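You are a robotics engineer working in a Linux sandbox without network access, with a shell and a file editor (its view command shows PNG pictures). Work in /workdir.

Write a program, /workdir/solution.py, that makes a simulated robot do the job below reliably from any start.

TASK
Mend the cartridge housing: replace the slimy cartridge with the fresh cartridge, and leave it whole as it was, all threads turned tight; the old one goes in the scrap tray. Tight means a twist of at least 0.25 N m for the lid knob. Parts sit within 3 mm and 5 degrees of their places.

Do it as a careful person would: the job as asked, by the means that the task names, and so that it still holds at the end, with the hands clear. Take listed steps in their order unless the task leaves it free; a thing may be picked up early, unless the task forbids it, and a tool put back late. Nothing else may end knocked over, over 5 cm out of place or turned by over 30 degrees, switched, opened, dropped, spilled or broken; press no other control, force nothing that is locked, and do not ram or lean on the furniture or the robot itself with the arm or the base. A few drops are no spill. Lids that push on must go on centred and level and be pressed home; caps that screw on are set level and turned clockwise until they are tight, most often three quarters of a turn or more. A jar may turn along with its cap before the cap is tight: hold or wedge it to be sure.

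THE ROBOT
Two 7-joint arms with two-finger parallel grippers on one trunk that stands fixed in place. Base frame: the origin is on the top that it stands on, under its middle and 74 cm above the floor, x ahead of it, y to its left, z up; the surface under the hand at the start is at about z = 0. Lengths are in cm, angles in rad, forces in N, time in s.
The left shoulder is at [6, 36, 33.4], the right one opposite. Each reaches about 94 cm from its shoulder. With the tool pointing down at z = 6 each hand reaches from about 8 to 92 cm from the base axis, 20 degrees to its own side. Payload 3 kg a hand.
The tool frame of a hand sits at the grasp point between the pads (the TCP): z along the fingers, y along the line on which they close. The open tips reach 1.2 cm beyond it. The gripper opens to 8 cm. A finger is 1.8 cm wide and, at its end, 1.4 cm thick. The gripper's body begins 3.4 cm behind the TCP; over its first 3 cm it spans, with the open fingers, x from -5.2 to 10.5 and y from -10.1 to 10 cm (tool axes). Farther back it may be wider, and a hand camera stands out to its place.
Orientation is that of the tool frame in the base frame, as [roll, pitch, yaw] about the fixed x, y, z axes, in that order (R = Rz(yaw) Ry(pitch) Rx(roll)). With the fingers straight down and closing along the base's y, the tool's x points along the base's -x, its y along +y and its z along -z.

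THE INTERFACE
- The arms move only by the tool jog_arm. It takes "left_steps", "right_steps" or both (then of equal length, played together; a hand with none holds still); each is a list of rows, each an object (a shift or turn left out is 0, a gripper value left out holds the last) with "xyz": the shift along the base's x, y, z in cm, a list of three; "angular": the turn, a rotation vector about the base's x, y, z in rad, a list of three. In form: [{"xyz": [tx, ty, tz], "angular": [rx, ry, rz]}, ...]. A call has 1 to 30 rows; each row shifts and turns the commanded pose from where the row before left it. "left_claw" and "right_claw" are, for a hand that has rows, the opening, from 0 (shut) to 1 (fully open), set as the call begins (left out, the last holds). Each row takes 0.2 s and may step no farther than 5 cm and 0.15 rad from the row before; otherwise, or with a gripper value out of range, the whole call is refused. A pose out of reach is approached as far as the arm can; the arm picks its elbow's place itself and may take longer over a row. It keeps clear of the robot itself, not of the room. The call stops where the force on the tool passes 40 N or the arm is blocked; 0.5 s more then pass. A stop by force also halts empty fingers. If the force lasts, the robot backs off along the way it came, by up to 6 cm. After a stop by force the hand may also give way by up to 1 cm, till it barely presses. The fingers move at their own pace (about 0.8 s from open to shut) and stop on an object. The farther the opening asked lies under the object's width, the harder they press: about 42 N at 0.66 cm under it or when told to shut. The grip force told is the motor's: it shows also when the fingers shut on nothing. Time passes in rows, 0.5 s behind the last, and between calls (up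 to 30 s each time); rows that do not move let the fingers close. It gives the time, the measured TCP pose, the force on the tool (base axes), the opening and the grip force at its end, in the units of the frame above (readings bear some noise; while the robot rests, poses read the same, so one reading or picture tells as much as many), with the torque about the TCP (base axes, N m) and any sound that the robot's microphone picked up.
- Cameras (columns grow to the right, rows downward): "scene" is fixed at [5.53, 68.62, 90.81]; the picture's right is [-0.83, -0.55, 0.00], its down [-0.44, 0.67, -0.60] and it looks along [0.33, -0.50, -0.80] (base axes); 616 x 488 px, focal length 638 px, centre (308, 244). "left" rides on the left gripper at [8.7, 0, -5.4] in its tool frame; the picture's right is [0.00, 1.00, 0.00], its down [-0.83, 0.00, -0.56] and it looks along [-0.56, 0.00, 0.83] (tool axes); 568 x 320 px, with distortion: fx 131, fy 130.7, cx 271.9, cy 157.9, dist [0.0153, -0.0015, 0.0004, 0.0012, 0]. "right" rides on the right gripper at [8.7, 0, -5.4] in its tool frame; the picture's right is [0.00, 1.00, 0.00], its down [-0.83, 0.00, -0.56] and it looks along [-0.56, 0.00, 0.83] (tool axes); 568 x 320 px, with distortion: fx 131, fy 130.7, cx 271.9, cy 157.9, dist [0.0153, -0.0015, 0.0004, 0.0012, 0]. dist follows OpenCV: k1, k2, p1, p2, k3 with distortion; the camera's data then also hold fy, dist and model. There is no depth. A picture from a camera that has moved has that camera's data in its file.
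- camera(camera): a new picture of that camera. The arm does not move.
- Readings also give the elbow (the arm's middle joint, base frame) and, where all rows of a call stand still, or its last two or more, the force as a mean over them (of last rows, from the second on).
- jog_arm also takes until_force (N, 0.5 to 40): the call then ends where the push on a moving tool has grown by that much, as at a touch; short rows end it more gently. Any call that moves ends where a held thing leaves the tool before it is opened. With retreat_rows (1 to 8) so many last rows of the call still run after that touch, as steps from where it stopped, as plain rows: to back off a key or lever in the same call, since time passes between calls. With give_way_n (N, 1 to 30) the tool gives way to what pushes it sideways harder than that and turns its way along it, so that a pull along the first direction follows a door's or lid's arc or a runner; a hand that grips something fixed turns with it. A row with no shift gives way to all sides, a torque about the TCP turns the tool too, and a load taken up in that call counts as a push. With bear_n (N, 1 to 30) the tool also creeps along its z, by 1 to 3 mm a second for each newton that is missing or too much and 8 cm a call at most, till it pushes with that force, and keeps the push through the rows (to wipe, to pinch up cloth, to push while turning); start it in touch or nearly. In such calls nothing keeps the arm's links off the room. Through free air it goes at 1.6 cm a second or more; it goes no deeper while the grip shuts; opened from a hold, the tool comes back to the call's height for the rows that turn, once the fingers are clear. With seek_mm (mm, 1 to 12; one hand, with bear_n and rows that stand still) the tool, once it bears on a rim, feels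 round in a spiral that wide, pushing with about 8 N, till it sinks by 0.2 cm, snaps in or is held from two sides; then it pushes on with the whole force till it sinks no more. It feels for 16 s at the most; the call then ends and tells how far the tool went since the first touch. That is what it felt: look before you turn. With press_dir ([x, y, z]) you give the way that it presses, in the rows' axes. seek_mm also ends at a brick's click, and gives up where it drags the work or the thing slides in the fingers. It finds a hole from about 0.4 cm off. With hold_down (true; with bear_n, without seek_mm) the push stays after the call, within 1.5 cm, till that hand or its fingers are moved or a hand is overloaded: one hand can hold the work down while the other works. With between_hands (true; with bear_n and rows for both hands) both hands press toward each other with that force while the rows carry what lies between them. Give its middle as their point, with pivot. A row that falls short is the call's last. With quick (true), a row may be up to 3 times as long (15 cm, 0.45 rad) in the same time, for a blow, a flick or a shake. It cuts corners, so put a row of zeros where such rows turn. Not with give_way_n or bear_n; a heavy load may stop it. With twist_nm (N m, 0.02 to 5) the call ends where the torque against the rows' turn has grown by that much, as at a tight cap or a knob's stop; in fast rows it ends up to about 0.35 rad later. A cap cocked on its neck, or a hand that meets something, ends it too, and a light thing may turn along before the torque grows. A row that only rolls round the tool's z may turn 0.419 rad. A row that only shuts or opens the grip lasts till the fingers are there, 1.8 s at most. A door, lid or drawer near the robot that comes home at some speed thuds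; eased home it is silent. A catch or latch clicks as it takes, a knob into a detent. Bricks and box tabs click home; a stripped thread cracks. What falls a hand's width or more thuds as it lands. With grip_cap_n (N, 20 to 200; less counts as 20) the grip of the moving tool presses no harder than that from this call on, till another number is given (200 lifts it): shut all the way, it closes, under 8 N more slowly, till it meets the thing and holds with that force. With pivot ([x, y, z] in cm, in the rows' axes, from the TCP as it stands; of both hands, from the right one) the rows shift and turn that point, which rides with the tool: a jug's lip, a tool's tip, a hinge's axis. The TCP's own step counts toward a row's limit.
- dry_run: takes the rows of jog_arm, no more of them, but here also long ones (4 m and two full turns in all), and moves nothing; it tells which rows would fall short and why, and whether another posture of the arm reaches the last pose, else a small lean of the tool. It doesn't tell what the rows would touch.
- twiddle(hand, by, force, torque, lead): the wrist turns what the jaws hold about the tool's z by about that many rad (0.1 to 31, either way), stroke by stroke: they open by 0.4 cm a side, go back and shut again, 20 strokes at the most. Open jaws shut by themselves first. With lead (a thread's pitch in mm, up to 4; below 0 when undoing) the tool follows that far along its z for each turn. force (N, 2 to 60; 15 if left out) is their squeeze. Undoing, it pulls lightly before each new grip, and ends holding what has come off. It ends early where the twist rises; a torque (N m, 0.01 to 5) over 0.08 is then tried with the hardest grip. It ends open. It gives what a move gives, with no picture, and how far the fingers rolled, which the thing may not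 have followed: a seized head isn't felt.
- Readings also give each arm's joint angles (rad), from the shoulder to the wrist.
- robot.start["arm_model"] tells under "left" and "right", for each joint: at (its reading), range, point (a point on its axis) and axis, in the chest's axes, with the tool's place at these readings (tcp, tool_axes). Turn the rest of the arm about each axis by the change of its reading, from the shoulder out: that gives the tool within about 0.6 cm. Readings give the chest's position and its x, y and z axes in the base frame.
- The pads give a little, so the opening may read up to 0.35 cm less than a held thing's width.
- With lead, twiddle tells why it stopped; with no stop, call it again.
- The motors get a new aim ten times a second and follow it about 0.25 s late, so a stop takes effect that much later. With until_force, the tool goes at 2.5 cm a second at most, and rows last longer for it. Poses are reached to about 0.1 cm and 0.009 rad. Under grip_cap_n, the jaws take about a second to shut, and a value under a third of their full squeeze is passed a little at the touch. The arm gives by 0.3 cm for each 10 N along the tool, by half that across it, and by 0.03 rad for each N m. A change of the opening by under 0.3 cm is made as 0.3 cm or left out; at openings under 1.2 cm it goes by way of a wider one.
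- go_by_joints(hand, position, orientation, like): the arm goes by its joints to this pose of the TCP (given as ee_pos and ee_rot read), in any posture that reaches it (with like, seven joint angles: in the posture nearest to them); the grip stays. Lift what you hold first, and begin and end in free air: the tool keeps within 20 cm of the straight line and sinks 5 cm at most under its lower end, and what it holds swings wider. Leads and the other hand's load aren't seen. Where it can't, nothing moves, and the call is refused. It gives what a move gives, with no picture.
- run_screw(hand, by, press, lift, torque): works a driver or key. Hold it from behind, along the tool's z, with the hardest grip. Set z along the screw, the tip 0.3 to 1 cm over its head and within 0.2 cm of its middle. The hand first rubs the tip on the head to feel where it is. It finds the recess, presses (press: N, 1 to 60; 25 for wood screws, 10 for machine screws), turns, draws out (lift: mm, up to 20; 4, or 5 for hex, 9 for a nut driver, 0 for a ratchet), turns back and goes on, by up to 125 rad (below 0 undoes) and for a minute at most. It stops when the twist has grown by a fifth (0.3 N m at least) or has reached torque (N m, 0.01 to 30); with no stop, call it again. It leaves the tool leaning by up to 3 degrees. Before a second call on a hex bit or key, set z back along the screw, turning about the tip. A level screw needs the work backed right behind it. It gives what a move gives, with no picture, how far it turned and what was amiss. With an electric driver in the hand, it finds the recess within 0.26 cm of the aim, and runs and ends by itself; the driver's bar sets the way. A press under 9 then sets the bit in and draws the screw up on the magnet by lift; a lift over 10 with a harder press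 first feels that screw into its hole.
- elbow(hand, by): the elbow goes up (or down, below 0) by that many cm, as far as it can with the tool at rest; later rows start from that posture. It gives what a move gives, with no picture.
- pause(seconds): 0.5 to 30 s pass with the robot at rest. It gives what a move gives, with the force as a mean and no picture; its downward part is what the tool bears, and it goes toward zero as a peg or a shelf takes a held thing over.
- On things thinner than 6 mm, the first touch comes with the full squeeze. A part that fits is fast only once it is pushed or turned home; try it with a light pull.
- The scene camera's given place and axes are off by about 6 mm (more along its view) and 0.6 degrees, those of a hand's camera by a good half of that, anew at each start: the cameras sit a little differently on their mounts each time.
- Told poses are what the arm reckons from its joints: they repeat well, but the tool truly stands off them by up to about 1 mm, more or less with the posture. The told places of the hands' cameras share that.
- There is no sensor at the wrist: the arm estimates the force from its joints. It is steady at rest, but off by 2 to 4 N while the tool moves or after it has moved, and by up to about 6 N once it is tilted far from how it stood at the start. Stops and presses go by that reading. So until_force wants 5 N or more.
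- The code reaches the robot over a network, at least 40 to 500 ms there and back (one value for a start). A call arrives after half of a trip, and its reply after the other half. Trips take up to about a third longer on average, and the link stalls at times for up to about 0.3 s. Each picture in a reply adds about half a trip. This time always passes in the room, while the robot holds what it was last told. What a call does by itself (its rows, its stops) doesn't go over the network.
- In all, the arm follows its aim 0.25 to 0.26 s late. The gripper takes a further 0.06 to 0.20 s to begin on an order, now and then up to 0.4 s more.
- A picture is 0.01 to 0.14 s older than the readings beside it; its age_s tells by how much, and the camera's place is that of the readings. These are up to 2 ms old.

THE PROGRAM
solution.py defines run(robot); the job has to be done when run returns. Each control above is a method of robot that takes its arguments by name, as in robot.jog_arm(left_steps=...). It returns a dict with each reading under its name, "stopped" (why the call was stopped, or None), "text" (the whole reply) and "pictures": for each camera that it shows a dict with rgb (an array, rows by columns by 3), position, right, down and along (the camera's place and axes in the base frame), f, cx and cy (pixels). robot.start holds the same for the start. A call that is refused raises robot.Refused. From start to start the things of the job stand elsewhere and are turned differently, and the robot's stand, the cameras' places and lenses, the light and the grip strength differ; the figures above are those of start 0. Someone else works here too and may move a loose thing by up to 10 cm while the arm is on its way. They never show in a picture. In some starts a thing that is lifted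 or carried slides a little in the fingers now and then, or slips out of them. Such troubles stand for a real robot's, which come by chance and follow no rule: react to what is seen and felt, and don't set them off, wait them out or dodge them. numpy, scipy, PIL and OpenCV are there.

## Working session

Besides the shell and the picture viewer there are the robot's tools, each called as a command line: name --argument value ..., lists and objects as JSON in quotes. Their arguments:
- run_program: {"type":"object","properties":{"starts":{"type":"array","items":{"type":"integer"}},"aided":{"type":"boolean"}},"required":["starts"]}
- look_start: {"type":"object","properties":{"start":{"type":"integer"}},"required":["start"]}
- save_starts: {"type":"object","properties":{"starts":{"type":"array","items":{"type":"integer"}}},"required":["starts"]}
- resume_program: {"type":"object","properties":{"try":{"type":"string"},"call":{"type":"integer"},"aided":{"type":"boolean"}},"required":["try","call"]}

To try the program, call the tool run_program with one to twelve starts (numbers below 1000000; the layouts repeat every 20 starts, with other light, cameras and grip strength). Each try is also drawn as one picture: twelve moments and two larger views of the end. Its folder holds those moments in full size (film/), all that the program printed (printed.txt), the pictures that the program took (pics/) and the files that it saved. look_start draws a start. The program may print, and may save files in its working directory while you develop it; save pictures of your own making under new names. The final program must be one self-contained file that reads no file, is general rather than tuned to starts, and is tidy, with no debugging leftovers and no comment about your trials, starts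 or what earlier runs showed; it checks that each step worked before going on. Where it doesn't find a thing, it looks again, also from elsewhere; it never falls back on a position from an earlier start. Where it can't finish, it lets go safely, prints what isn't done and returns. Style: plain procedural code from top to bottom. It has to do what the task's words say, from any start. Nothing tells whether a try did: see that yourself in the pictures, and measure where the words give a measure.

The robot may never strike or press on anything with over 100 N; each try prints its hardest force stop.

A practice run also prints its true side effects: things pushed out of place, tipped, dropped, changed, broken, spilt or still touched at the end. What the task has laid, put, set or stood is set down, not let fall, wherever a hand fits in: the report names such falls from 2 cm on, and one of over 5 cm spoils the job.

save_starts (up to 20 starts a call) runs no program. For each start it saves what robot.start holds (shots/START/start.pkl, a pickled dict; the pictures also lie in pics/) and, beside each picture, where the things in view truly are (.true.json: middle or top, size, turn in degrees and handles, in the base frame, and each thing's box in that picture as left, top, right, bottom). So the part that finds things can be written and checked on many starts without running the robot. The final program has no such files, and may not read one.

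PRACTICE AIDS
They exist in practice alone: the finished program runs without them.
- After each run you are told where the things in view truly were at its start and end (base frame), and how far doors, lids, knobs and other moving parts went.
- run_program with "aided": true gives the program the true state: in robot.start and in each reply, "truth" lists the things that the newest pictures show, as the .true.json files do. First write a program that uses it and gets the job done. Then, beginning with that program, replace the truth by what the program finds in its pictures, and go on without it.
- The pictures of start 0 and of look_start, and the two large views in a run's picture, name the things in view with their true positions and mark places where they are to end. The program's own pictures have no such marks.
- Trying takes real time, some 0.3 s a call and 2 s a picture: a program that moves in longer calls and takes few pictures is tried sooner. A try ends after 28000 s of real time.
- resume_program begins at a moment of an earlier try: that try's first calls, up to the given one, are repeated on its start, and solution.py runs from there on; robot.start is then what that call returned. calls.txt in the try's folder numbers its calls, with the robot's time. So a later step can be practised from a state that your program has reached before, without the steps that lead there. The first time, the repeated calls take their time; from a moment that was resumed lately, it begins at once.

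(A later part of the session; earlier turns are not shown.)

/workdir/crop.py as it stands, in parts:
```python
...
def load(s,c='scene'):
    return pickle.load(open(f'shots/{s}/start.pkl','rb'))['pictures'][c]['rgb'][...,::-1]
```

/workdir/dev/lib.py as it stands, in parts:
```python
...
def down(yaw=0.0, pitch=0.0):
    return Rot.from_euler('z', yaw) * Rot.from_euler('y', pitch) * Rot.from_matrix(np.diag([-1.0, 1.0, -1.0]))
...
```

View /workdir/runs/013_start2/film.png

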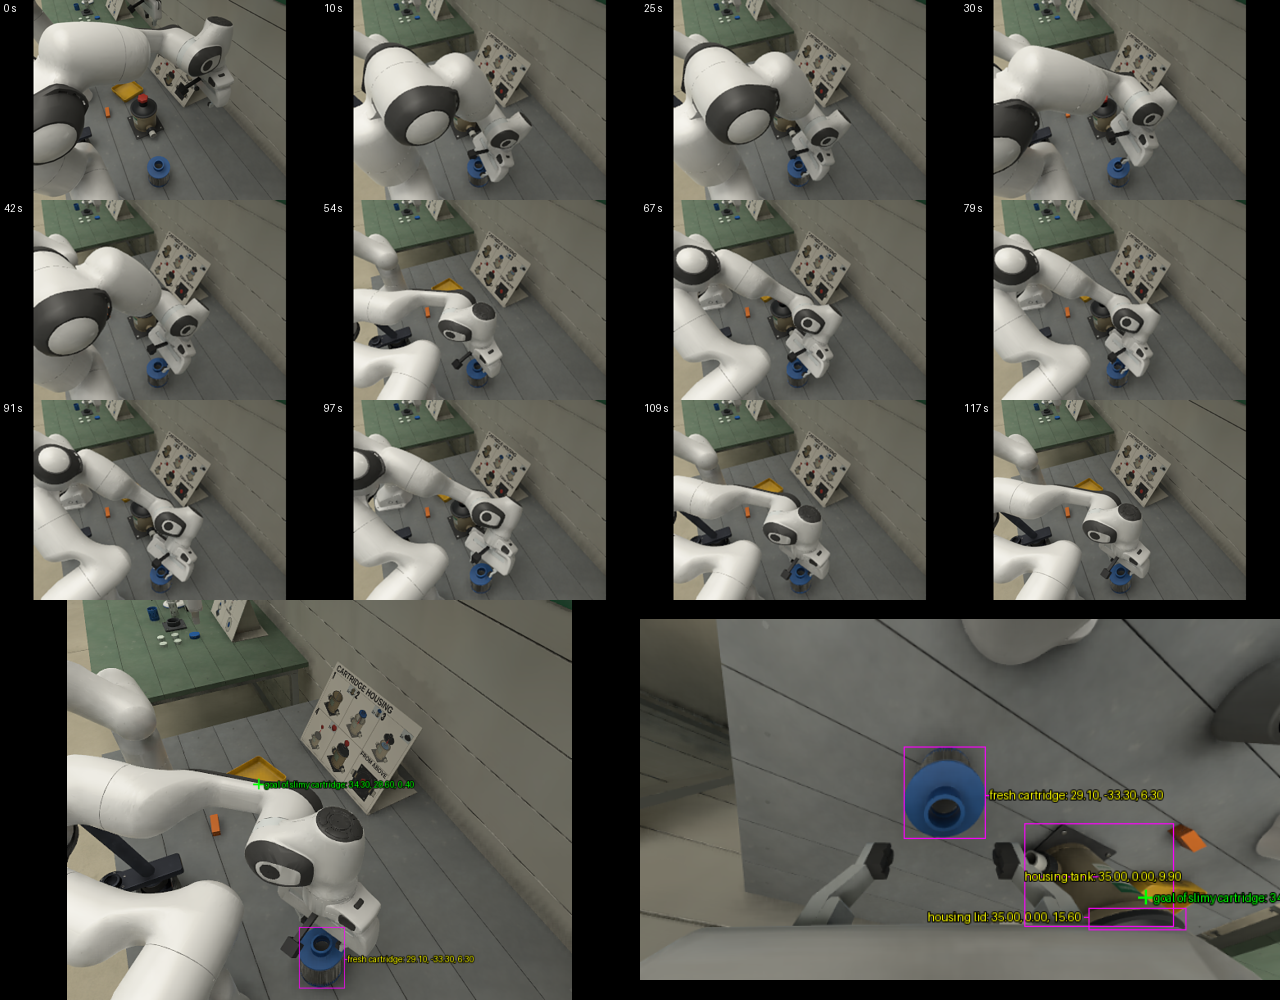

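```bash
cd /workdir; ls shots/0 shots/0/pics; python3 - <<'EOF'
import json,glob,numpy as np,cv2
M=np.full((4*330,5*330,3),255,np.uint8)
for s in range(20):
    th={}
    for f in glob.glob(f'shots/{s}/**/*.true.json',recursive=True):
        d=json.load(open(f))
        if isinstance(d,dict): d=d['things']
        for t in d: th[t['name']]=t
    print(s,' '.join('%s %s y%d %s|'%(n[:7],t.get('centre',t.get('top'))[:2],t['yaw'],t['size'] if s in(0,2,7) else '') for n,t in sorted(th.items()) if n not in('scrap','housing lid') and (n!='lid knob' or s in (0,2,7))))
    im=M[s//5*330:s//5*330+330,s%5*330:s%5*330+330]
    P=lambda x,y:(int(165-y*2.5),int(280-x*2.5))
    for n,t in th.items():
        if n in('scrap','housing lid','lid knob'):continue
        c=t['centre'];sz=t['size'];a=np.radians(t['yaw'])
        pts=[P(c[0]+np.cos(a)*i*sz[0]/2-np.sin(a)*j*sz[1]/2,c[1]+np.sin(a)*i*sz[0]/2+np.cos(a)*j*sz[1]/2) for i,j in((1,1),(1,-1),(-1,-1),(-1,1))]
        cv2.polylines(im,[np.array(pts)],True,{'fresh cartridge':(255,0,0),'scrap tray':(0,180,220),'leaflet':(0,0,0),'housing tank':(0,0,255)}.get(n,(0,128,0)),1)
    for y in(36,-36): cv2.circle(im,P(6,y),20,(128,128,128),1)
    cv2.putText(im,str(s),(5,20),0,0.6,(0,0,0),1); cv2.rectangle(im,(0,0),(329,329),(200,200,200))
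cv2.imwrite('pics/layouts.png',M)
EOF
```

```text
shots/0:
pics
start.pkl

shots/0/pics:
000_left.json
000_left.png
000_left.true.json
000_right.json
000_right.png
000_right.true.json
000_scene.json
000_scene.png
000_scene.true.json
0 fresh c [24.7, -15.4] y170 [9.6, 9.6, 12.5]| housing [35.0, 10.0] y-90 [23.6, 16.0, 19.7]| leaflet [60.5, 34.2] y-85 [42.0, 19.3, 26.5]| lid kno [35.0, 10.0] y-90 [5.1, 4.4, 2.8]| scrap t [37.7, 37.7] y-98 [15.0, 15.0, 3.0]|
1 fresh c [42.3, -32.7] y-35 | leaflet [59.2, 17.7] y-84 | scrap t [30.9, 29.1] y-72 |
2 fresh c [29.5, -30.2] y-85 [9.6, 9.6, 12.5]| housing [35.0, 0.0] y-90 [23.6, 16.0, 19.7]| leaflet [67.6, 23.0] y-84 [42.0, 19.3, 26.5]| lid kno [35.0, 0.0] y-90 [5.1, 4.4, 2.8]|
3 fresh c [28.9, -19.4] y-129 | leaflet [48.6, 28.9] y-90 |
4 fresh c [13.4, -12.9] y24 | housing [30.0, 5.0] y-90 | leaflet [53.7, 21.5] y-96 | scrap t [29.7, 32.2] y-66 |
5 fresh c [34.5, -32.9] y-110 | leaflet [52.4, 25.3] y-101 |
6 fresh c [17.5, -16.7] y-44 | leaflet [56.5, 34.3] y-88 | scrap t [34.0, 32.1] y-103 |
7 fresh c [33.3, -26.4] y-5 [9.6, 9.6, 12.5]| leaflet [65.6, 21.1] y-96 [42.0, 19.3, 26.5]| lid kno [35.0, -5.0] y-90 [5.1, 4.4, 2.8]|
8 fresh c [17.7, -20.6] y-121 | housing [30.0, 5.0] y-90 | leaflet [49.8, 42.6] y-94 |
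9 fresh c [24.5, -37.9] y1 |
10 fresh c [38.6, -23.7] y85 | leaflet [47.9, 34.0] y-89 |
11 fresh c [26.9, -27.2] y101 | leaflet [50.4, 23.3] y-92 |
12 fresh c [12.7, -21.2] y-110 | leaflet [59.1, 18.6] y-90 |
13 fresh c [34.5, -23.4] y20 | housing [35.0, 5.0] y-90 | leaflet [57.2, 44.1] y-93 | scrap t [36.6, 29.5] y-85 |
14 fresh c [19.3, -27.0] y-59 | leaflet [60.3, 19.3] y-83 |
15 fresh c [20.0, -26.5] y-61 | leaflet [57.1, 26.1] y-103 |
16 leaflet [50.0, 22.5] y-96 |
17 fresh c [29.0, -24.5] y-56 | leaflet [60.7, 26.7] y-81 |
18 fresh c [24.0, -28.5] y-33 | leaflet [54.1, 24.1] y-79 |
19 fresh c [37.0, -20.5] y164 | leaflet [50.8, 20.3] y-103 |
```

View /workdir/pics/layouts.png

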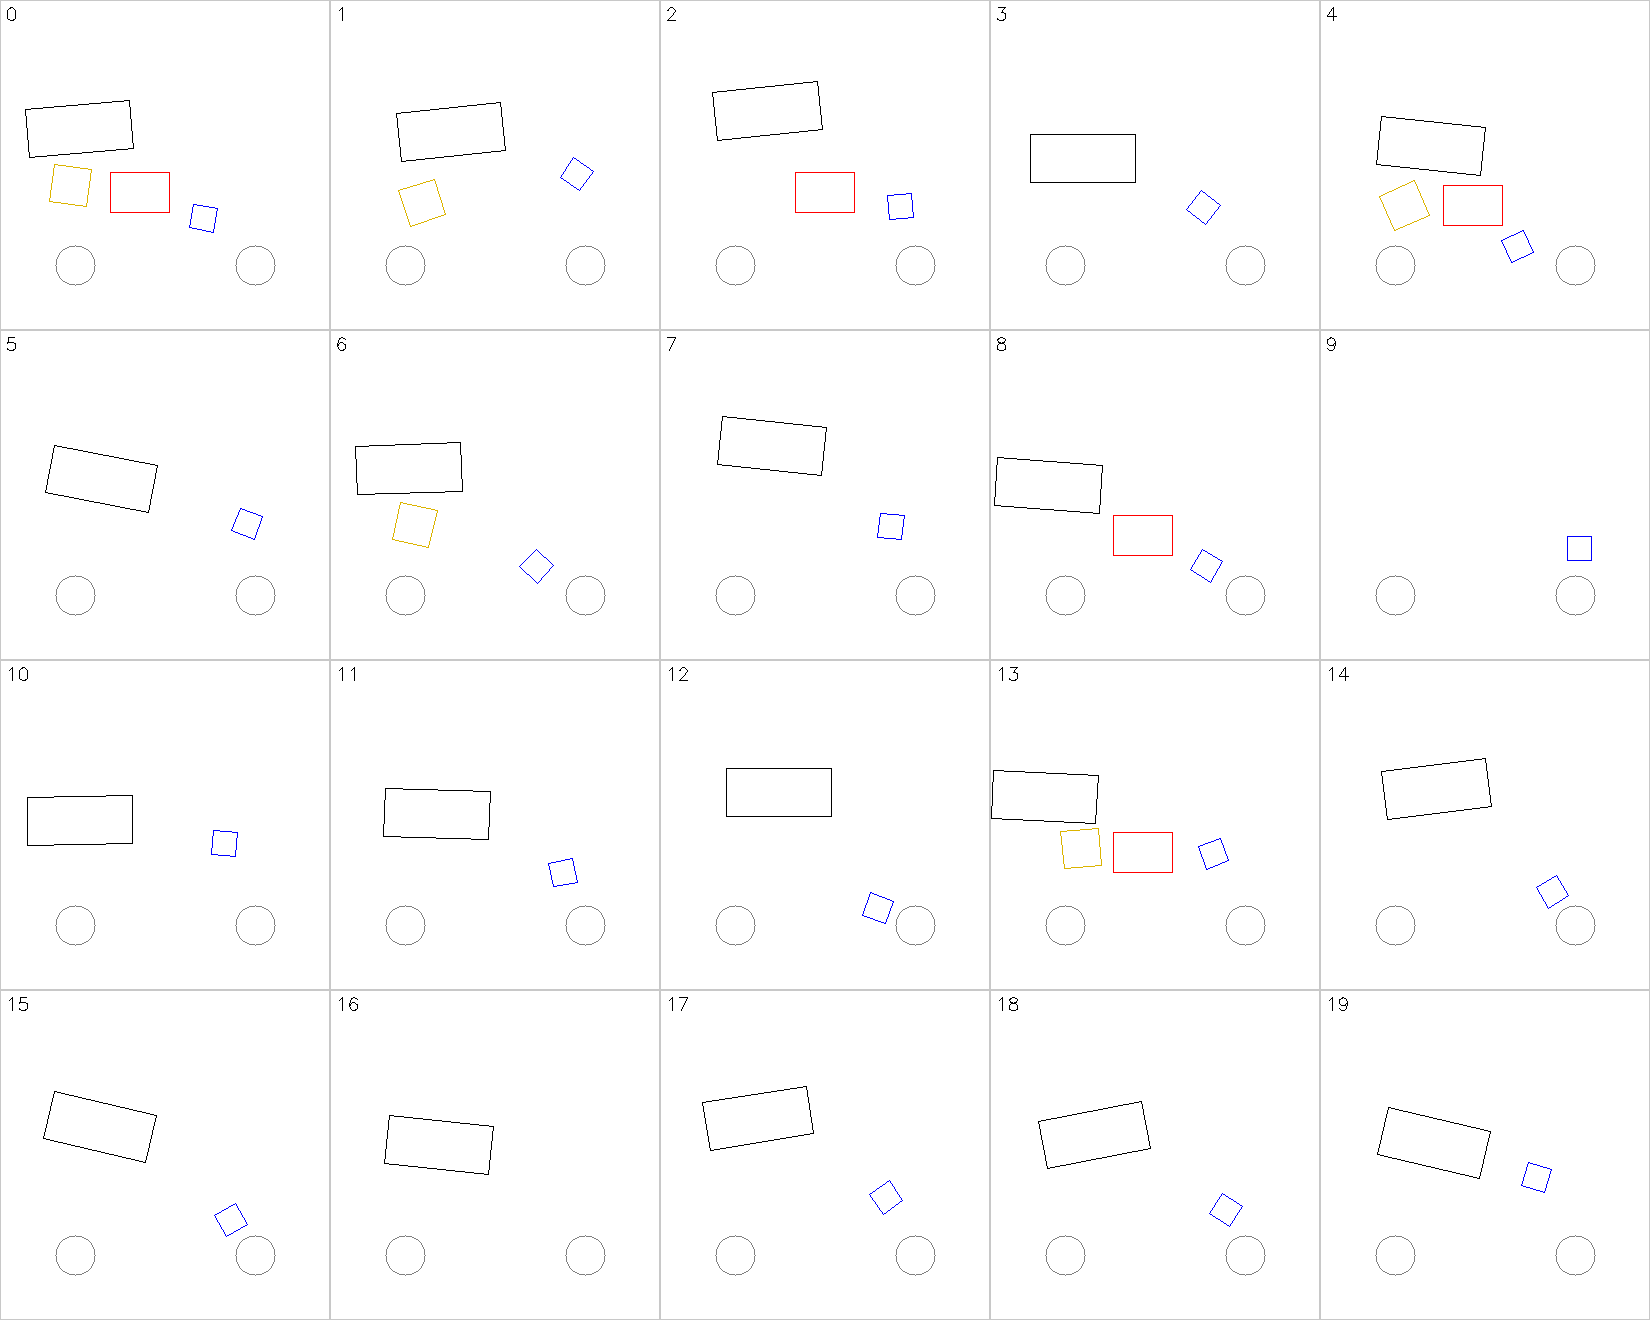

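```bash
cd /workdir; python3 - <<'EOF'
import pickle,numpy as np
from scipy.spatial.transform import Rotation as Rot
for s in range(20):
    d=pickle.load(open(f'shots/{s}/start.pkl','rb'))
    out=[]
    for h in('left','right'):
        R=Rot.from_euler('xyz',d[h+'_ee_rot']);p=d['pictures'][h]
        out.append('%s %s cam%s al%s f%.1f c%.0f,%.0f %s'%(h[0],np.round(d[h+'_ee_pos']),np.round(R.inv().apply(np.array(p['position'])-d[h+'_ee_pos']),1),np.round(R.inv().apply(p['along']),2),p['f'],p['cx'],p['cy'],p['rgb'].shape[:2]))
    print(s,*out,d['chest position'])
print({k:(v if k!='rgb' else 0) for k,v in p.items()})
print(d['arm_model']['right'])
EOF
```

```text
0 l [42. 38. 43.] cam[ 8.6  0.  -5.4] al[-0.56 -0.    0.83] f131.0 c272,158 (320, 568) r [58. -1. 41.] cam[ 8.7  0.1 -5.4] al[-0.56  0.    0.83] f131.0 c272,158 (320, 568) [-0.01, -0.01, 33.38]
1 l [52. 24. 40.] cam[ 8.7 -0.1 -5.4] al[-0.56  0.    0.83] f131.0 c272,158 (320, 568) r [ 64. -23.  47.] cam[ 8.7 -0.1 -5.4] al[-0.56  0.    0.83] f131.0 c272,158 (320, 568) [0.02, 0.01, 33.39]
2 l [51. 26. 45.] cam[ 8.7 -0.  -5.4] al[-0.56  0.    0.83] f131.0 c272,158 (320, 568) r [ 51. -23.  37.] cam[ 8.6 -0.1 -5.4] al[-0.56  0.    0.83] f131.0 c272,158 (320, 568) [-0.0, 0.02, 33.41]
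3 l [48. 35. 44.] cam[ 8.7  0.1 -5.4] al[-0.56 -0.    0.83] f131.0 c272,158 (320, 568) r [ 61. -14.  40.] cam[ 8.8 -0.  -5.4] al[-0.56 -0.    0.83] f131.0 c272,158 (320, 568) [0.01, -0.01, 33.41]
4 l [43. 34. 38.] cam[ 8.7  0.  -5.4] al[-0.56 -0.    0.83] f131.0 c272,158 (320, 568) r [48. -4. 42.] cam[ 8.7 -0.  -5.4] al[-0.56 -0.    0.83] f131.0 c272,158 (320, 568) [0.0, -0.01, 33.39]
5 l [57. 10. 38.] cam[ 8.6  0.1 -5.4] al[-0.56  0.    0.83] f131.0 c272,158 (320, 568) r [ 47. -38.  40.] cam[ 8.8  0.1 -5.4] al[-0.56 -0.    0.83] f131.0 c272,158 (320, 568) [0.01, -0.0, 33.4]
6 l [52. 46. 38.] cam[ 8.7  0.  -5.4] al[-0.56 -0.    0.83] f131.0 c272,158 (320, 568) r [41. -4. 47.] cam[ 8.8  0.  -5.4] al[-0.56 -0.    0.83] f131.0 c272,158 (320, 568) [0.02, -0.01, 33.39]
7 l [61. 12. 43.] cam[ 8.6  0.  -5.4] al[-0.56 -0.    0.83] f131.0 c272,158 (320, 568) r [ 54. -33.  40.] cam[ 8.8 -0.  -5.4] al[-0.56 -0.    0.83] f131.0 c272,158 (320, 568) [0.01, -0.02, 33.41]
8 l [55. 38. 45.] cam[ 8.7  0.  -5.4] al[-0.56  0.    0.83] f131.0 c272,158 (320, 568) r [ 50. -15.  38.] cam[ 8.7  0.1 -5.4] al[-0.56  0.    0.83] f131.0 c272,158 (320, 568) [0.01, -0.01, 33.41]
9 l [48. -6. 45.] cam[ 8.7 -0.  -5.4] al[-0.56  0.    0.83] f131.0 c272,158 (320, 568) r [ 36. -44.  45.] cam[ 8.7 -0.1 -5.4] al[-0.56  0.    0.83] f131.0 c272,158 (320, 568) [-0.01, -0.0, 33.39]
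10 l [68. 15. 39.] cam[ 8.6  0.  -5.4] al[-0.56 -0.    0.83] f131.0 c272,158 (320, 568) r [ 57. -27.  38.] cam[ 8.7  0.1 -5.4] al[-0.56 -0.    0.83] f131.0 c272,158 (320, 568) [-0.01, -0.01, 33.41]
11 l [50. 23. 45.] cam[ 8.6  0.  -5.4] al[-0.56  0.    0.83] f131.0 c272,158 (320, 568) r [ 50. -22.  46.] cam[ 8.8  0.  -5.4] al[-0.56  0.    0.83] f131.0 c272,158 (320, 568) [0.0, 0.01, 33.38]
12 l [53. 15. 46.] cam[ 8.7 -0.  -5.4] al[-0.56 -0.    0.83] f131.0 c272,158 (320, 568) r [ 51. -32.  47.] cam[ 8.5 -0.  -5.4] al[-0.56 -0.    0.83] f131.0 c272,158 (320, 568) [-0.01, 0.01, 33.4]
13 l [49. 32. 42.] cam[ 8.7 -0.  -5.4] al[-0.56  0.    0.83] f131.0 c272,158 (320, 568) r [ 49. -17.  38.] cam[ 8.6 -0.  -5.4] al[-0.56 -0.    0.83] f131.0 c272,158 (320, 568) [0.0, 0.0, 33.4]
14 l [56. 17. 37.] cam[ 8.6  0.  -5.3] al[-0.56  0.    0.83] f131.0 c272,158 (320, 568) r [ 60. -31.  47.] cam[ 8.7  0.  -5.4] al[-0.56 -0.    0.83] f131.0 c272,158 (320, 568) [0.01, -0.0, 33.41]
15 l [62. 20. 40.] cam[ 8.7  0.  -5.4] al[-0.56  0.    0.83] f131.0 c272,158 (320, 568) r [ 50. -17.  43.] cam[ 8.7 -0.1 -5.4] al[-0.56  0.    0.83] f131.0 c272,158 (320, 568) [0.0, 0.01, 33.39]
16 l [63. 25. 40.] cam[ 8.6  0.  -5.4] al[-0.56  0.    0.83] f131.0 c272,158 (320, 568) r [ 57. -36.  39.] cam[ 8.8  0.  -5.4] al[-0.56  0.    0.83] f131.0 c272,158 (320, 568) [0.0, -0.01, 33.41]
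17 l [53. 35. 43.] cam[ 8.7 -0.  -5.4] al[-0.56  0.    0.83] f131.0 c272,158 (320, 568) r [ 51. -19.  41.] cam[ 8.5 -0.  -5.4] al[-0.56  0.    0.83] f131.0 c272,158 (320, 568) [0.0, 0.01, 33.39]
18 l [52. 11. 45.] cam[ 8.6 -0.1 -5.4] al[-0.56  0.    0.83] f131.0 c272,158 (320, 568) r [ 44. -30.  39.] cam[ 8.6  0.  -5.4] al[-0.56  0.    0.83] f131.0 c272,158 (320, 568) [0.01, 0.0, 33.4]
19 l [50. 26. 46.] cam[ 8.6 -0.  -5.4] al[-0.56  0.    0.83] f131.0 c272,158 (320, 568) r [ 69. -36.  39.] cam[ 8.6  0.1 -5.4] al[-0.56 -0.    0.83] f131.0 c272,158 (320, 568) [-0.01, -0.03, 33.4]
{'position': array([ 60.83, -35.84,  44.35]), 'right': array([-1.3e-03,  1.0e+00, -4.0e-04]), 'down': array([0.8278, 0.0014, 0.5611]), 'along': array([ 5.611e-01,  5.000e-04, -8.278e-01]), 'f': 131.0, 'cx': 271.9, 'cy': 157.9, 'fy': 130.7, 'dist': array([ 0.0153, -0.0015,  0.0004,  0.0012,  0.    ]), 'model': 'radial', 'age_s': 0.02, 'rgb': 0}
{'at': [-0.00105, 0.23736, 0.00175, 1.60954, -0.00035, 1.29434, 0.00035], 'range': [[-2.86234, 2.86234], [-1.72788, 1.72788], [-2.86234, 2.86234], [0.10472, 3.03687], [-2.86234, 2.86234], [-0.57596, 3.12414], [-3.64774, 2.07694]], 'point': [[6.0, -36.0, 0.0], [6.0, -36.0, 0.0], [13.43, -36.01, 30.72], [21.45, -36.0, 28.78], [60.64, -35.97, 26.25], [60.64, -35.97, 26.25], [69.45, -35.96, 15.55]], 'axis': [[0.0, 0.0, 1.0], [0.001, 1.0, 0.0], [0.2352, -0.0002, 0.972], [-0.0007, 1.0, 0.0004], [0.9621, 0.0008, -0.2726], [-0.0008, 1.0, 0.0001], [0.0003, 0.0001, -1.0]], 'slides': [False, False, False, False, False, False, False], 'tcp': [69.45, -35.96, 5.55], 'tool_axes': [[-1.0, -0.0005, -0.0003], [-0.0005, 1.0, 0.0001], [0.0003, 0.0001, -1.0]]}
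```

```bash
cd /workdir; cat > dev/motion.py <<'EOF'
import cv2
import numpy as np
from scipy.spatial.transform import Rotation

SHOULDER = {'left': np.array([6.0, 36.0]), 'right': np.array([6.0, -36.0])}
PARK = {'left': np.array([28.0, 62.0, 45.0]), 'right': np.array([28.0, -62.0, 45.0])}
CAMERA_IN_TOOL = np.array([8.7, 0.0, -5.4])
LEAN = 0.715
CLEAR_Z = 31.0
STILL = {'xyz': [0.0, 0.0, 0.0]}
readings = {}


class Stuck(Exception):
    pass


def note(reply):
    readings.update(reply)
    return reply


def at(xy, z):
    return np.array([xy[0], xy[1], z], float)


def heading(yaw):
    return np.array([np.cos(yaw), np.sin(yaw)])


def bearing(hand, xy):
    d = np.asarray(xy)[:2] - SHOULDER[hand]
    return np.arctan2(d[1], d[0])


def attitude(yaw, lean):
    return Rotation.from_euler('ZY', [yaw, lean + np.pi])


def pose(hand):
    place = np.array(readings[hand + '_ee_pos'], float)
    axes = Rotation.from_euler('xyz', readings[hand + '_ee_rot']).as_matrix()
    yaw = np.arctan2(-axes[0, 1], axes[1, 1])
    lean = np.arctan2(-axes[:2, 2] @ heading(yaw), -axes[2, 2])
    wound = bearing(hand, place) - readings[hand + '_joint angles'][6]
    return place, yaw + 2 * np.pi * np.round((wound - yaw) / (2 * np.pi)), lean


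def move(robot, hand, place, yaw=None, lean=None, step=4.0, **options):
    place0, yaw0, lean0 = pose(hand)
    yaw = yaw0 if yaw is None else yaw
    lean = lean0 if lean is None else lean
    shift = np.asarray(place, float) - place0
    count = int(max(np.linalg.norm(shift) / step, np.hypot(yaw - yaw0, lean - lean0) / 0.11)) + 1
    before = Rotation.from_euler('xyz', readings[hand + '_ee_rot'])
    rows = []
    for share in np.arange(1, count + 1) / count:
        after = attitude(yaw0 + share * (yaw - yaw0), lean0 + share * (lean - lean0))
        rows.append({'xyz': (shift / count).tolist(), 'angular': (after * before.inv()).as_rotvec().tolist()})
        before = after
    rows += [STILL] * 2
    for first in range(0, len(rows), 30):
        reply = note(robot.jog_arm(**{hand + '_steps': rows[first:first + 30]}, **options))
        if reply['stopped']:
            return False
    return np.linalg.norm(pose(hand)[0] - place) < 0.5


def jaws(robot, hand, opening):
    note(robot.jog_arm(**{hand + '_steps': [STILL] * 4, hand + '_claw': opening / 8.0}))


def travel(robot, hand, place, yaw, lean, height=CLEAR_Z):
    start = pose(hand)[0]
    ok = True
    if start[2] < height - 0.5:
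        ok = move(robot, hand, at(start, height))
    ok = ok and move(robot, hand, at(place, max(height, place[2])), yaw, lean)
    if ok and place[2] < height:
        ok = move(robot, hand, place)
    return ok


def holds(hand):
    return 3.3 < readings[hand + '_finger_gap'] < 5.4 and readings[hand + '_grip_force'] > 5


def touch_down(robot, hand, z):
    xy = pose(hand)[0]
    if pose(hand)[0][2] > z + 2.7:
        move(robot, hand, at(xy, z + 2.5), step=3)
    for _ in range(3):
        if not holds(hand): break
        move(robot, hand, at(xy, z - 0.6), step=0.25, until_force=7)
        if pose(hand)[0][2] < z + 0.4 or readings[hand + '_contact_force'][2] > 5:
            break
    return pose(hand)[0][2]
EOF
cat > dev/a1.py <<'EOF'
import pickle
PICS=[]
def tr(name):
    t=readings['truth']
    t=t['things'] if isinstance(t,dict) else t
    for x in t:
        if x['name']==name: return x
def info(h,name,tag):
    t=tr(name); p,yaw,lean=pose(h)
    print(' ',tag,'t%.0f'%readings['time'],h[0],p.round(2),'gap',readings[h+'_finger_gap'],'F',readings[h+'_contact_force'],(readings['stopped'] or '')[-60:-20] if readings['stopped'] and 'as much' not in readings['stopped'] else '', (name,(np.array(t['centre'])-p).round(1).tolist(),'tilt',t['tilt']) if t else None)
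def snap(robot,h,tag):
    r=robot.camera(camera=h); readings['truth']=r['truth']
    PICS.append({'tag':tag,'hand':h,'pic':r['pictures'][h],'truth':r['truth'],'pos':readings[h+'_ee_pos'],'rot':readings[h+'_ee_rot']})
def view(robot,h,xy,zc,yaw,tag,height=CLEAR_Z):
    p=at(xy,zc)-attitude(yaw,LEAN).apply(CAMERA_IN_TOOL)
    near=np.linalg.norm(pose(h)[0][:2]-p[:2])<7 and pose(h)[0][2]>p[2]-1 and abs(pose(h)[1]-yaw)<0.2
    ok=move(robot,h,p,yaw,LEAN) if near else travel(robot,h,p,yaw,LEAN,height)
    if not ok: print('  !! view short',tag,p.round(1),pose(h),readings['text'][-300:])
    snap(robot,h,tag)
def locate(robot,h,name,xy,zc,yaw,tag):
    for k in range(4):
        view(robot,h,xy,zc,yaw,tag)
        t=tr(name)
        if t is None:
            view(robot,h,xy,50,yaw,tag+'_high'); t=tr(name)
            if t is None: raise Stuck('not seen '+name)
        c=np.array(t['centre'][:2])
        if t['tilt']>15: raise Stuck('toppled %s %s'%(name,t))
        if np.linalg.norm(c-xy)<1.5: return c,t
        print('  moved',name,np.round(xy,1),c)
        xy=c
    raise Stuck('restless '+name)
def grip(robot,h,xy,z,yaw,lean,opening,name):
    off=heading(yaw)*(0.5 if lean else 0)
    p=pose(h)[0]
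    ok=move(robot,h,at(xy+off,max(p[2],z+5)),yaw,lean,**{h+'_claw':opening/8})
    ok=ok and move(robot,h,at(xy+off,z+4),step=3)
    ok=ok and move(robot,h,at(xy+off,z),step=0.6,until_force=10)
    if not ok:
        info(h,name,'!! grip descent stopped'); move(robot,h,at(pose(h)[0],z+6)); return False
    if lean: move(robot,h,at(xy+off*0.2,z))
    return True
def shut(robot,h,name):
    jaws(robot,h,0); info(h,name,'gripped'); return holds(h)
def carry(robot,h,name,*ways):
    for w in ways:
        ok=move(robot,h,*w,step=3)
        if not holds(h):
            info(h,name,'!! LOST'); print('     heard',readings.get('heard'),'going to',np.round(w[0],1)); jaws(robot,h,8); return False
        if not ok: info(h,name,'!! carry short'); print(readings['text'][-300:])
    info(h,name,'carried')
    return True
def release(robot,h,opening=6.2):
    p,yaw,lean=pose(h)
    jaws(robot,h,opening)
    move(robot,h,at(p[:2]+heading(yaw)*(0.5 if lean>0.3 else 0),p[2]+5),step=2)
def seat(robot,h,name,z):
    got=touch_down(robot,h,z); info(h,name,'touch %.2f'%(got-z))
    if got>z+0.45 and holds(h):
        r=note(robot.jog_arm(**{h+'_steps':[STILL]*3},bear_n=10,seek_mm=4)); print(r['text'].split('chest axes')[-1][60:]); info(h,name,'seek')
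def job(robot):
    R,L='right','left'; Q=np.pi/2
    travel(robot,L,PARK[L],0,0)
    view(robot,R,(30,-8),55,0.5,'over')
    hc=np.array(tr('lid knob')['centre'][:2]); fc=np.array(tr('fresh cartridge')['centre'][:2])
    view(robot,R,(48,-22),50,0.3,'over2')
    for yaw in (-0.4,0.6,Q): hc,t=locate(robot,R,'lid knob',hc,36,yaw,'knob')
    spots=[np.array([x,y],float) for x in range(40,62,2) for y in range(-44,-8,2)]
    spots=[s for s in spots if np.linalg.norm(s-hc)>22 and np.linalg.norm(s-fc)>20 and s[1]<-17]
    ks=min(spots,key=lambda s:np.linalg.norm(s-hc)); ls=min([s for s in spots if np.linalg.norm(s-ks)>18],key=lambda s:np.linalg.norm(s-hc))
    print('housing',hc,'fresh',fc,'spots',ks,ls)
    Y=np.radians(30)
    grip(robot,R,hc,20.5,Y,0,7,'lid knob')
    for i in range(4):
        r=note(robot.twiddle(hand=R,by=-14,force=20,lead=-1.25))
        if r['stopped']: break
    info(R,'lid knob','undone')
    if carry(robot,R,'lid knob',(at(pose(R)[0],24.5),),(at(ks,24.5),Y,0)):
        touch_down(robot,R,1.9); info(R,'lid knob','down'); release(robot,R,7)
    for k in range(4):
        lc,t=locate(robot,R,'housing lid',hc,36,Q,'lid_on'); z=t['centre'][2]+2.2
        if np.linalg.norm(lc-hc)>15: break
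        if grip(robot,R,lc,z,Y,0,7,'housing lid') and shut(robot,R,'housing lid') and carry(robot,R,'housing lid',(at(lc,26.5),),(at(ls,26.5),)):
            touch_down(robot,R,5.1); info(R,'housing lid','down'); release(robot,R,7); break
    view(robot,R,hc,33,Q,'tank_old')
    travel(robot,R,PARK[R],0,0)
    view(robot,L,hc+[0,25],50,-Q,'overL')
    tc=np.array(tr('scrap tray')['centre'][:2])
    tc,t=locate(robot,L,'scrap tray',tc,36,-Q,'tray')
    view(robot,L,hc,33,0.4,'tank_old')
    oc=hc
    for k in range(5):
        oc,t=locate(robot,L,'slimy cartridge',oc,33,-Q,'tank_old' if k==0 else 'old'); z=t['centre'][2]+5.88
        if np.abs(oc-tc).max()<2.5: break
        if grip(robot,L,oc,z,-Q,LEAN,6,'slimy cartridge') and shut(robot,L,'slimy cartridge') and carry(robot,L,'slimy cartridge',(at(pose(L)[0],33.5),),(at(tc,33.5),)):
            snap(robot,L,'held_old')
            touch_down(robot,L,12.55); info(L,'slimy cartridge','down'); release(robot,L); oc=tc
    travel(robot,L,PARK[L],0,0)
    for k in range(5):
        hc,t=locate(robot,R,'housing tank',hc,33,Q,'tank')
        yaw=Q if np.linalg.norm(fc-hc)<3 else bearing(R,fc)-0.4
        fc,t=locate(robot,R,'fresh cartridge',fc,33 if np.linalg.norm(fc-hc)<15 else 28,yaw,'fresh'); z=t['centre'][2]+5.88
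        if np.linalg.norm(fc-hc)<0.2: break
        if grip(robot,R,fc,z,yaw,LEAN,6.5,'fresh cartridge') and shut(robot,R,'fresh cartridge') and carry(robot,R,'fresh cartridge',(at(pose(R)[0],33.5),),(at(hc+0.1*heading(Q),33.5),Q,LEAN)):
            snap(robot,R,'held_fresh')
            touch_down(robot,R,14.15); info(R,'fresh cartridge','down'); release(robot,R,6); fc=hc
    lc=ls
    for k in range(4):
        lc,t=locate(robot,R,'housing lid',lc,36 if np.linalg.norm(lc-hc)<15 else 24,Q if np.linalg.norm(lc-hc)<15 else Y,'lid'); z=t['centre'][2]+2.2
        if np.linalg.norm(lc-hc)<0.3 and z<18: break
        if grip(robot,R,lc,z,Y,0,7,'housing lid') and shut(robot,R,'housing lid') and carry(robot,R,'housing lid',(at(lc,26.5),),(at(hc,26.5),)):
            snap(robot,R,'held_lid')
            seat(robot,R,'housing lid',17.8); release(robot,R,7); lc=hc
    kc=ks
    for k in range(4):
        kc,t=locate(robot,R,'lid knob',kc,18,Y,'knob_table')
        yaw=np.radians((t['yaw']+30)%60)
        if grip(robot,R,kc,2.0,yaw,0,7,'lid knob') and shut(robot,R,'lid knob') and carry(robot,R,'lid knob',(at(kc,24.5),),(at(hc,24.5),Y,0)):
            snap(robot,R,'held_knob')
            seat(robot,R,'lid knob',21.0)
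            if holds(R): break
    total=0
    for i in range(4):
        r=note(robot.twiddle(hand=R,by=14,force=20,lead=1.25,torque=0.5)); total+=r['fingers rolled']
        if r['stopped']: break
    info(R,'lid knob','tight %.1f'%total)
    r=note(robot.twiddle(hand=R,by=0.6,force=20,lead=1.25,torque=0.45)); print('  check',r['stopped'],r['fingers rolled'])
    view(robot,R,hc,36,Q,'end')
    travel(robot,R,PARK[R],0,0)
def run(robot):
    note(robot.start)
    try: job(robot)
    except Stuck as e: print('STUCK',e)
    finally: pickle.dump(PICS,open('pics.pkl','wb'))
EOF
cat dev/motion.py dev/a1.py > solution.py; python3 -c "
import sys; sys.path.insert(0,'dev')
from motion import *
import lib
print((attitude(0.4,0.7)*lib.down(0.4,0.7).inv()).magnitude())"
```

```text
1.210334856124346e-16
```

run_program --starts '[4,12]' --aided true

```text
start 4: the program ran to its end; ended at 517 s after 144 calls; force stops 0; side effects: none; picture: runs/016_start4/film.png
truly, at the start (base frame, cm): fresh cartridge middle [13.4, -12.9, 6.3], turned 24.0 degrees; housing lid middle [30.0, 5.0, 15.6], turned -90.0 degrees; lid knob middle [30.0, 5.0, 19.9], turned -90.0 degrees; scrap top [29.7, 32.2, 0.4], turned -66.0 degrees; leaflet middle [53.7, 21.5, 13.3], turned -96.0 degrees; scrap tray middle [29.7, 32.2, 1.5], turned -66.0 degrees; housing tank middle [30.0, 5.0, 9.9], turned -90.0 degrees
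truly, at the end (base frame, cm): housing lid middle [29.9, 5.0, 15.6], turned -91.0 degrees; lid knob middle [30.0, 5.0, 19.9], turned 87.0 degrees; slimy cartridge middle [29.7, 32.3, 6.7], turned -90.0 degrees; scrap top [29.7, 32.2, 0.4], turned -66.0 degrees
housing [30.  5.] fresh [ 13.4 -12.9] spots [ 40. -18.] [ 58. -20.]
  undone t151 r [30.    4.91 21.41] gap 4.39 F [0.3, 1.1, -1.4] it has come off its thre ('lid knob', [0.0, 0.1, -0.5], 'tilt', 0)
  carried t161 r [ 39.86 -17.84  24.48] gap 4.38 F [0.0, 0.9, 0.1]  ('lid knob', [-0.1, 0.0, -0.5], 'tilt', 0)
  down t166 r [ 39.88 -17.87   1.94] gap 4.38 F [0.5, 0.3, -0.3]  ('lid knob', [-0.1, -0.0, -0.5], 'tilt', 0)
  gripped t187 r [29.99  4.97 17.77] gap 4.38 F [-1.5, -1.2, 5.5]  ('housing lid', [0.0, 0.0, -2.2], 'tilt', 0)
  carried t193 r [ 58.05 -20.01  26.49] gap 4.38 F [0.2, 0.8, -0.8]  ('housing lid', [0.1, 0.1, -2.2], 'tilt', 0)
  down t198 r [ 58.11 -19.98   5.04] gap 4.38 F [0.3, -0.5, -0.2]  ('housing lid', [-0.0, 0.1, -2.1], 'tilt', 0)
  gripped t248 l [30.06  4.88 14.15] gap 4.32 F [3.2, -1.5, -0.1]  ('slimy cartridge', [0.0, 0.1, -5.8], 'tilt', 0)
  carried t253 l [29.64 32.25 33.5 ] gap 4.3 F [2.2, -0.7, -1.3]  ('slimy cartridge', [-0.0, 0.1, -5.9], 'tilt', 0)
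  down t259 l [29.69 32.23 12.54] gap 4.3 F [2.3, -0.6, 0.3]  ('slimy cartridge', [0.0, 0.1, -5.8], 'tilt', 0)
  gripped t295 r [ 13.5 -12.8  12.2] gap 4.28 F [0.1, 0.5, 0.7]  ('fresh cartridge', [-0.1, -0.1, -5.9], 'tilt', 0)
  carried t300 r [30.04  5.12 33.4 ] gap 4.28 F [-1.4, -0.6, -3.2]  ('fresh cartridge', [0.1, -0.1, -5.9], 'tilt', 0)
  down t306 r [30.05  5.15 14.19] gap 4.28 F [0.6, 1.6, -0.6]  ('fresh cartridge', [-0.1, -0.2, -5.9], 'tilt', 0)
  gripped t332 r [ 58.06 -19.87   5.09] gap 4.38 F [0.2, 1.4, 1.1]  ('housing lid', [0.0, 0.1, -2.2], 'tilt', 0)
  carried t338 r [29.95  4.99 26.59] gap 4.38 F [0.5, 1.0, -1.7]  ('housing lid', [-0.1, 0.0, -2.2], 'tilt', 0)
  touch 0.01 t343 r [30.05  5.05 17.81] gap 4.38 F [-1.0, -0.4, 0.6]  ('housing lid', [-0.1, 0.0, -2.2], 'tilt', 0)
  gripped t370 r [ 39.83 -17.95   1.99] gap 5.04 F [-0.1, 0.5, 1.0]  ('lid knob', [-0.0, 0.1, -0.6], 'tilt', 0)
  carried t376 r [30.01  5.04 24.47] gap 5.04 F [0.0, 0.6, -0.7]  ('lid knob', [-0.1, -0.0, -0.6], 'tilt', 0)
  touch 0.00 t380 r [30.05  4.99 21.  ] gap 5.04 F [0.2, 0.5, 0.2]  ('lid knob', [-0.1, 0.0, -0.6], 'tilt', 0)
  tight 26.4 t491 r [29.91  4.89 20.37] gap 6.49 F [0.8, 0.3, -0.6] the twist at the wrist rose to  ('lid knob', [0.1, 0.1, -0.5], 'tilt', 0)
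  check the twist at the wrist rose to the torque asked for 0.14

start 12: the program ran to its end; ended at 551 s after 144 calls; force stops 0; side effects: none; picture: runs/016_start12/film.png
truly, at the start (base frame, cm): fresh cartridge middle [12.7, -21.2, 6.3], turned -110.0 degrees; housing lid middle [30.0, -5.0, 15.6], turned -90.0 degrees; lid knob middle [30.0, -5.0, 19.9], turned -90.0 degrees; scrap top [26.7, 21.2, 0.4], turned -116.0 degrees; leaflet middle [59.1, 18.6, 13.3], turned -90.0 degrees
truly, at the end (base frame, cm): housing lid middle [30.0, -4.9, 15.6], turned -91.0 degrees; lid knob middle [30.0, -5.0, 19.9], turned 97.0 degrees; slimy cartridge middle [26.7, 21.2, 6.7], turned -90.0 degrees; scrap top [26.7, 21.2, 0.4], turned -116.0 degrees
housing [30. -5.] fresh [ 12.7 -21.2] spots [ 44. -22.] [ 40. -40.]
  undone t157 r [30.04 -4.97 21.58] gap 4.38 F [0.6, 1.1, -2.8] it has come off its thre ('lid knob', [-0.0, -0.0, -0.7], 'tilt', 1)
  carried t168 r [ 44.04 -21.98  24.5 ] gap 4.38 F [1.8, -0.4, -0.9]  ('lid knob', [0.1, 0.1, -0.7], 'tilt', 1)
  down t174 r [ 44.05 -21.97   2.08] gap 4.38 F [2.2, -1.4, 0.6]  ('lid knob', [0.1, 0.1, -0.7], 'tilt', 1)
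  gripped t196 r [29.96 -4.98 17.84] gap 4.38 F [2.8, -0.8, 0.2]  ('housing lid', [0.0, -0.0, -2.2], 'tilt', 0)
  carried t202 r [ 39.97 -39.98  26.49] gap 4.38 F [0.8, 1.5, -0.9]  ('housing lid', [0.0, 0.1, -2.3], 'tilt', 0)
  down t208 r [ 39.99 -39.94   5.11] gap 4.38 F [2.4, 0.1, -0.6]  ('housing lid', [0.0, 0.0, -2.2], 'tilt', 0)
  gripped t262 l [30.04 -5.14 14.24] gap 4.29 F [-0.3, -0.5, 2.7]  ('slimy cartridge', [-0.0, 0.1, -5.9], 'tilt', 0)
  carried t268 l [26.72 21.14 33.5 ] gap 4.29 F [-0.6, -1.1, -0.9]  ('slimy cartridge', [0.1, 0.2, -6.0], 'tilt', 0)
  down t275 l [26.67 21.09 12.62] gap 4.29 F [0.4, -1.3, -0.2]  ('slimy cartridge', [0.0, 0.1, -5.9], 'tilt', 0)
  gripped t314 r [ 12.87 -21.11  12.17] gap 4.26 F [4.2, 1.2, -0.3]  ('fresh cartridge', [-0.2, -0.1, -5.9], 'tilt', 0)
  carried t320 r [29.98 -4.84 33.6 ] gap 4.26 F [1.8, -1.0, -1.8]  ('fresh cartridge', [-0.1, -0.2, -5.9], 'tilt', 0)
  down t326 r [30.02 -4.75 14.2 ] gap 4.26 F [3.1, 1.1, 0.7]  ('fresh cartridge', [-0.0, -0.2, -5.9], 'tilt', 0)
  gripped t355 r [ 40.   -39.87   5.11] gap 4.38 F [2.0, 0.8, 0.5]  ('housing lid', [0.0, 0.1, -2.2], 'tilt', 0)
  carried t362 r [30.01 -4.87 26.52] gap 4.38 F [1.9, -1.8, -2.4]  ('housing lid', [-0.0, -0.0, -2.2], 'tilt', 0)
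  touch 0.00 t368 r [30.01 -4.88 17.8 ] gap 4.38 F [2.0, -0.7, 0.0]  ('housing lid', [-0.0, -0.0, -2.2], 'tilt', 0)
  gripped t398 r [ 44.13 -21.95   1.99] gap 5.02 F [2.6, -0.5, -0.6]  ('lid knob', [-0.0, -0.1, -0.6], 'tilt', 0)
  carried t404 r [30.02 -4.97 24.43] gap 5.02 F [1.9, -0.5, -0.3]  ('lid knob', [-0.0, -0.0, -0.6], 'tilt', 1)
  touch 0.00 t410 r [30.06 -4.98 21.  ] gap 5.02 F [2.2, 0.5, 1.0]  ('lid knob', [-0.1, -0.0, -0.6], 'tilt', 0)
  tight 25.8 t524 r [29.98 -5.01 20.34] gap 6.47 F [2.4, 2.3, -0.7] the twist at the wrist rose to  ('lid knob', [0.0, 0.0, -0.4], 'tilt', 0)
  check the twist at the wrist rose to the torque asked for 0.017
```

View /workdir/runs/016_start4/film.png

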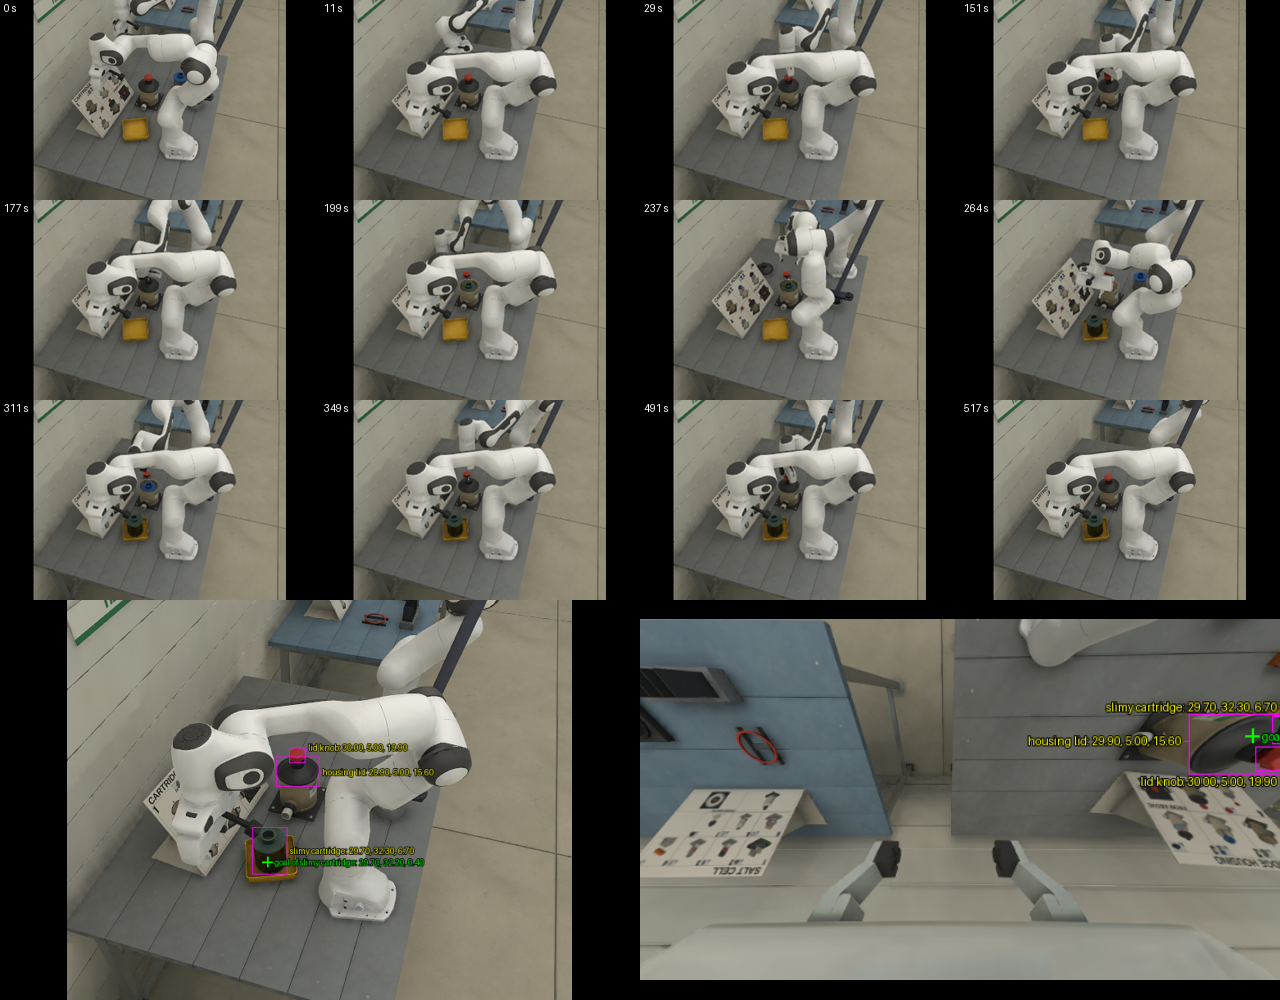

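```bash
cd /workdir; cat > dev/pm.py <<'EOF'
import sys,pickle,cv2,numpy as np
# pm.py out cols scale tags(comma or all) runs...
out,cols,sc,tags=sys.argv[1],int(sys.argv[2]),float(sys.argv[3]),sys.argv[4]
runs=sys.argv[5:]; crop=None
if runs[0].startswith('crop='): crop=[int(x) for x in runs[0][5:].split(',')]; runs=runs[1:]
ims=[]
for r in runs:
    for i,p in enumerate(pickle.load(open(r+'/pics.pkl','rb'))):
        if tags=='all' or p['tag'] in tags.split(',') or str(i) in tags.split(','):
            im=p['pic']['rgb'][...,::-1].copy()
            if crop: im=im[crop[1]:crop[3],crop[0]:crop[2]]
            im=cv2.resize(im,None,fx=sc,fy=sc,interpolation=cv2.INTER_CUBIC if sc>1 else cv2.INTER_AREA)
            cv2.putText(im,'%s %d %s'%(r.rstrip('/').split('start')[-1],i,p['tag']),(4,14),0,0.5,(0,255,255),1); ims.append(im)
H,W=ims[0].shape[:2]; rows=-(-len(ims)//cols)
M=np.zeros((rows*H,cols*W,3),np.uint8)
for k,i in enumerate(ims): M[k//cols*H:k//cols*H+H,k%cols*W:k%cols*W+W]=cv2.resize(i,(W,H))
cv2.imwrite(out,M)
EOF
python3 dev/pm.py pics/m.png 4 0.85 all runs/016_start4
```

```text
(no output)
```

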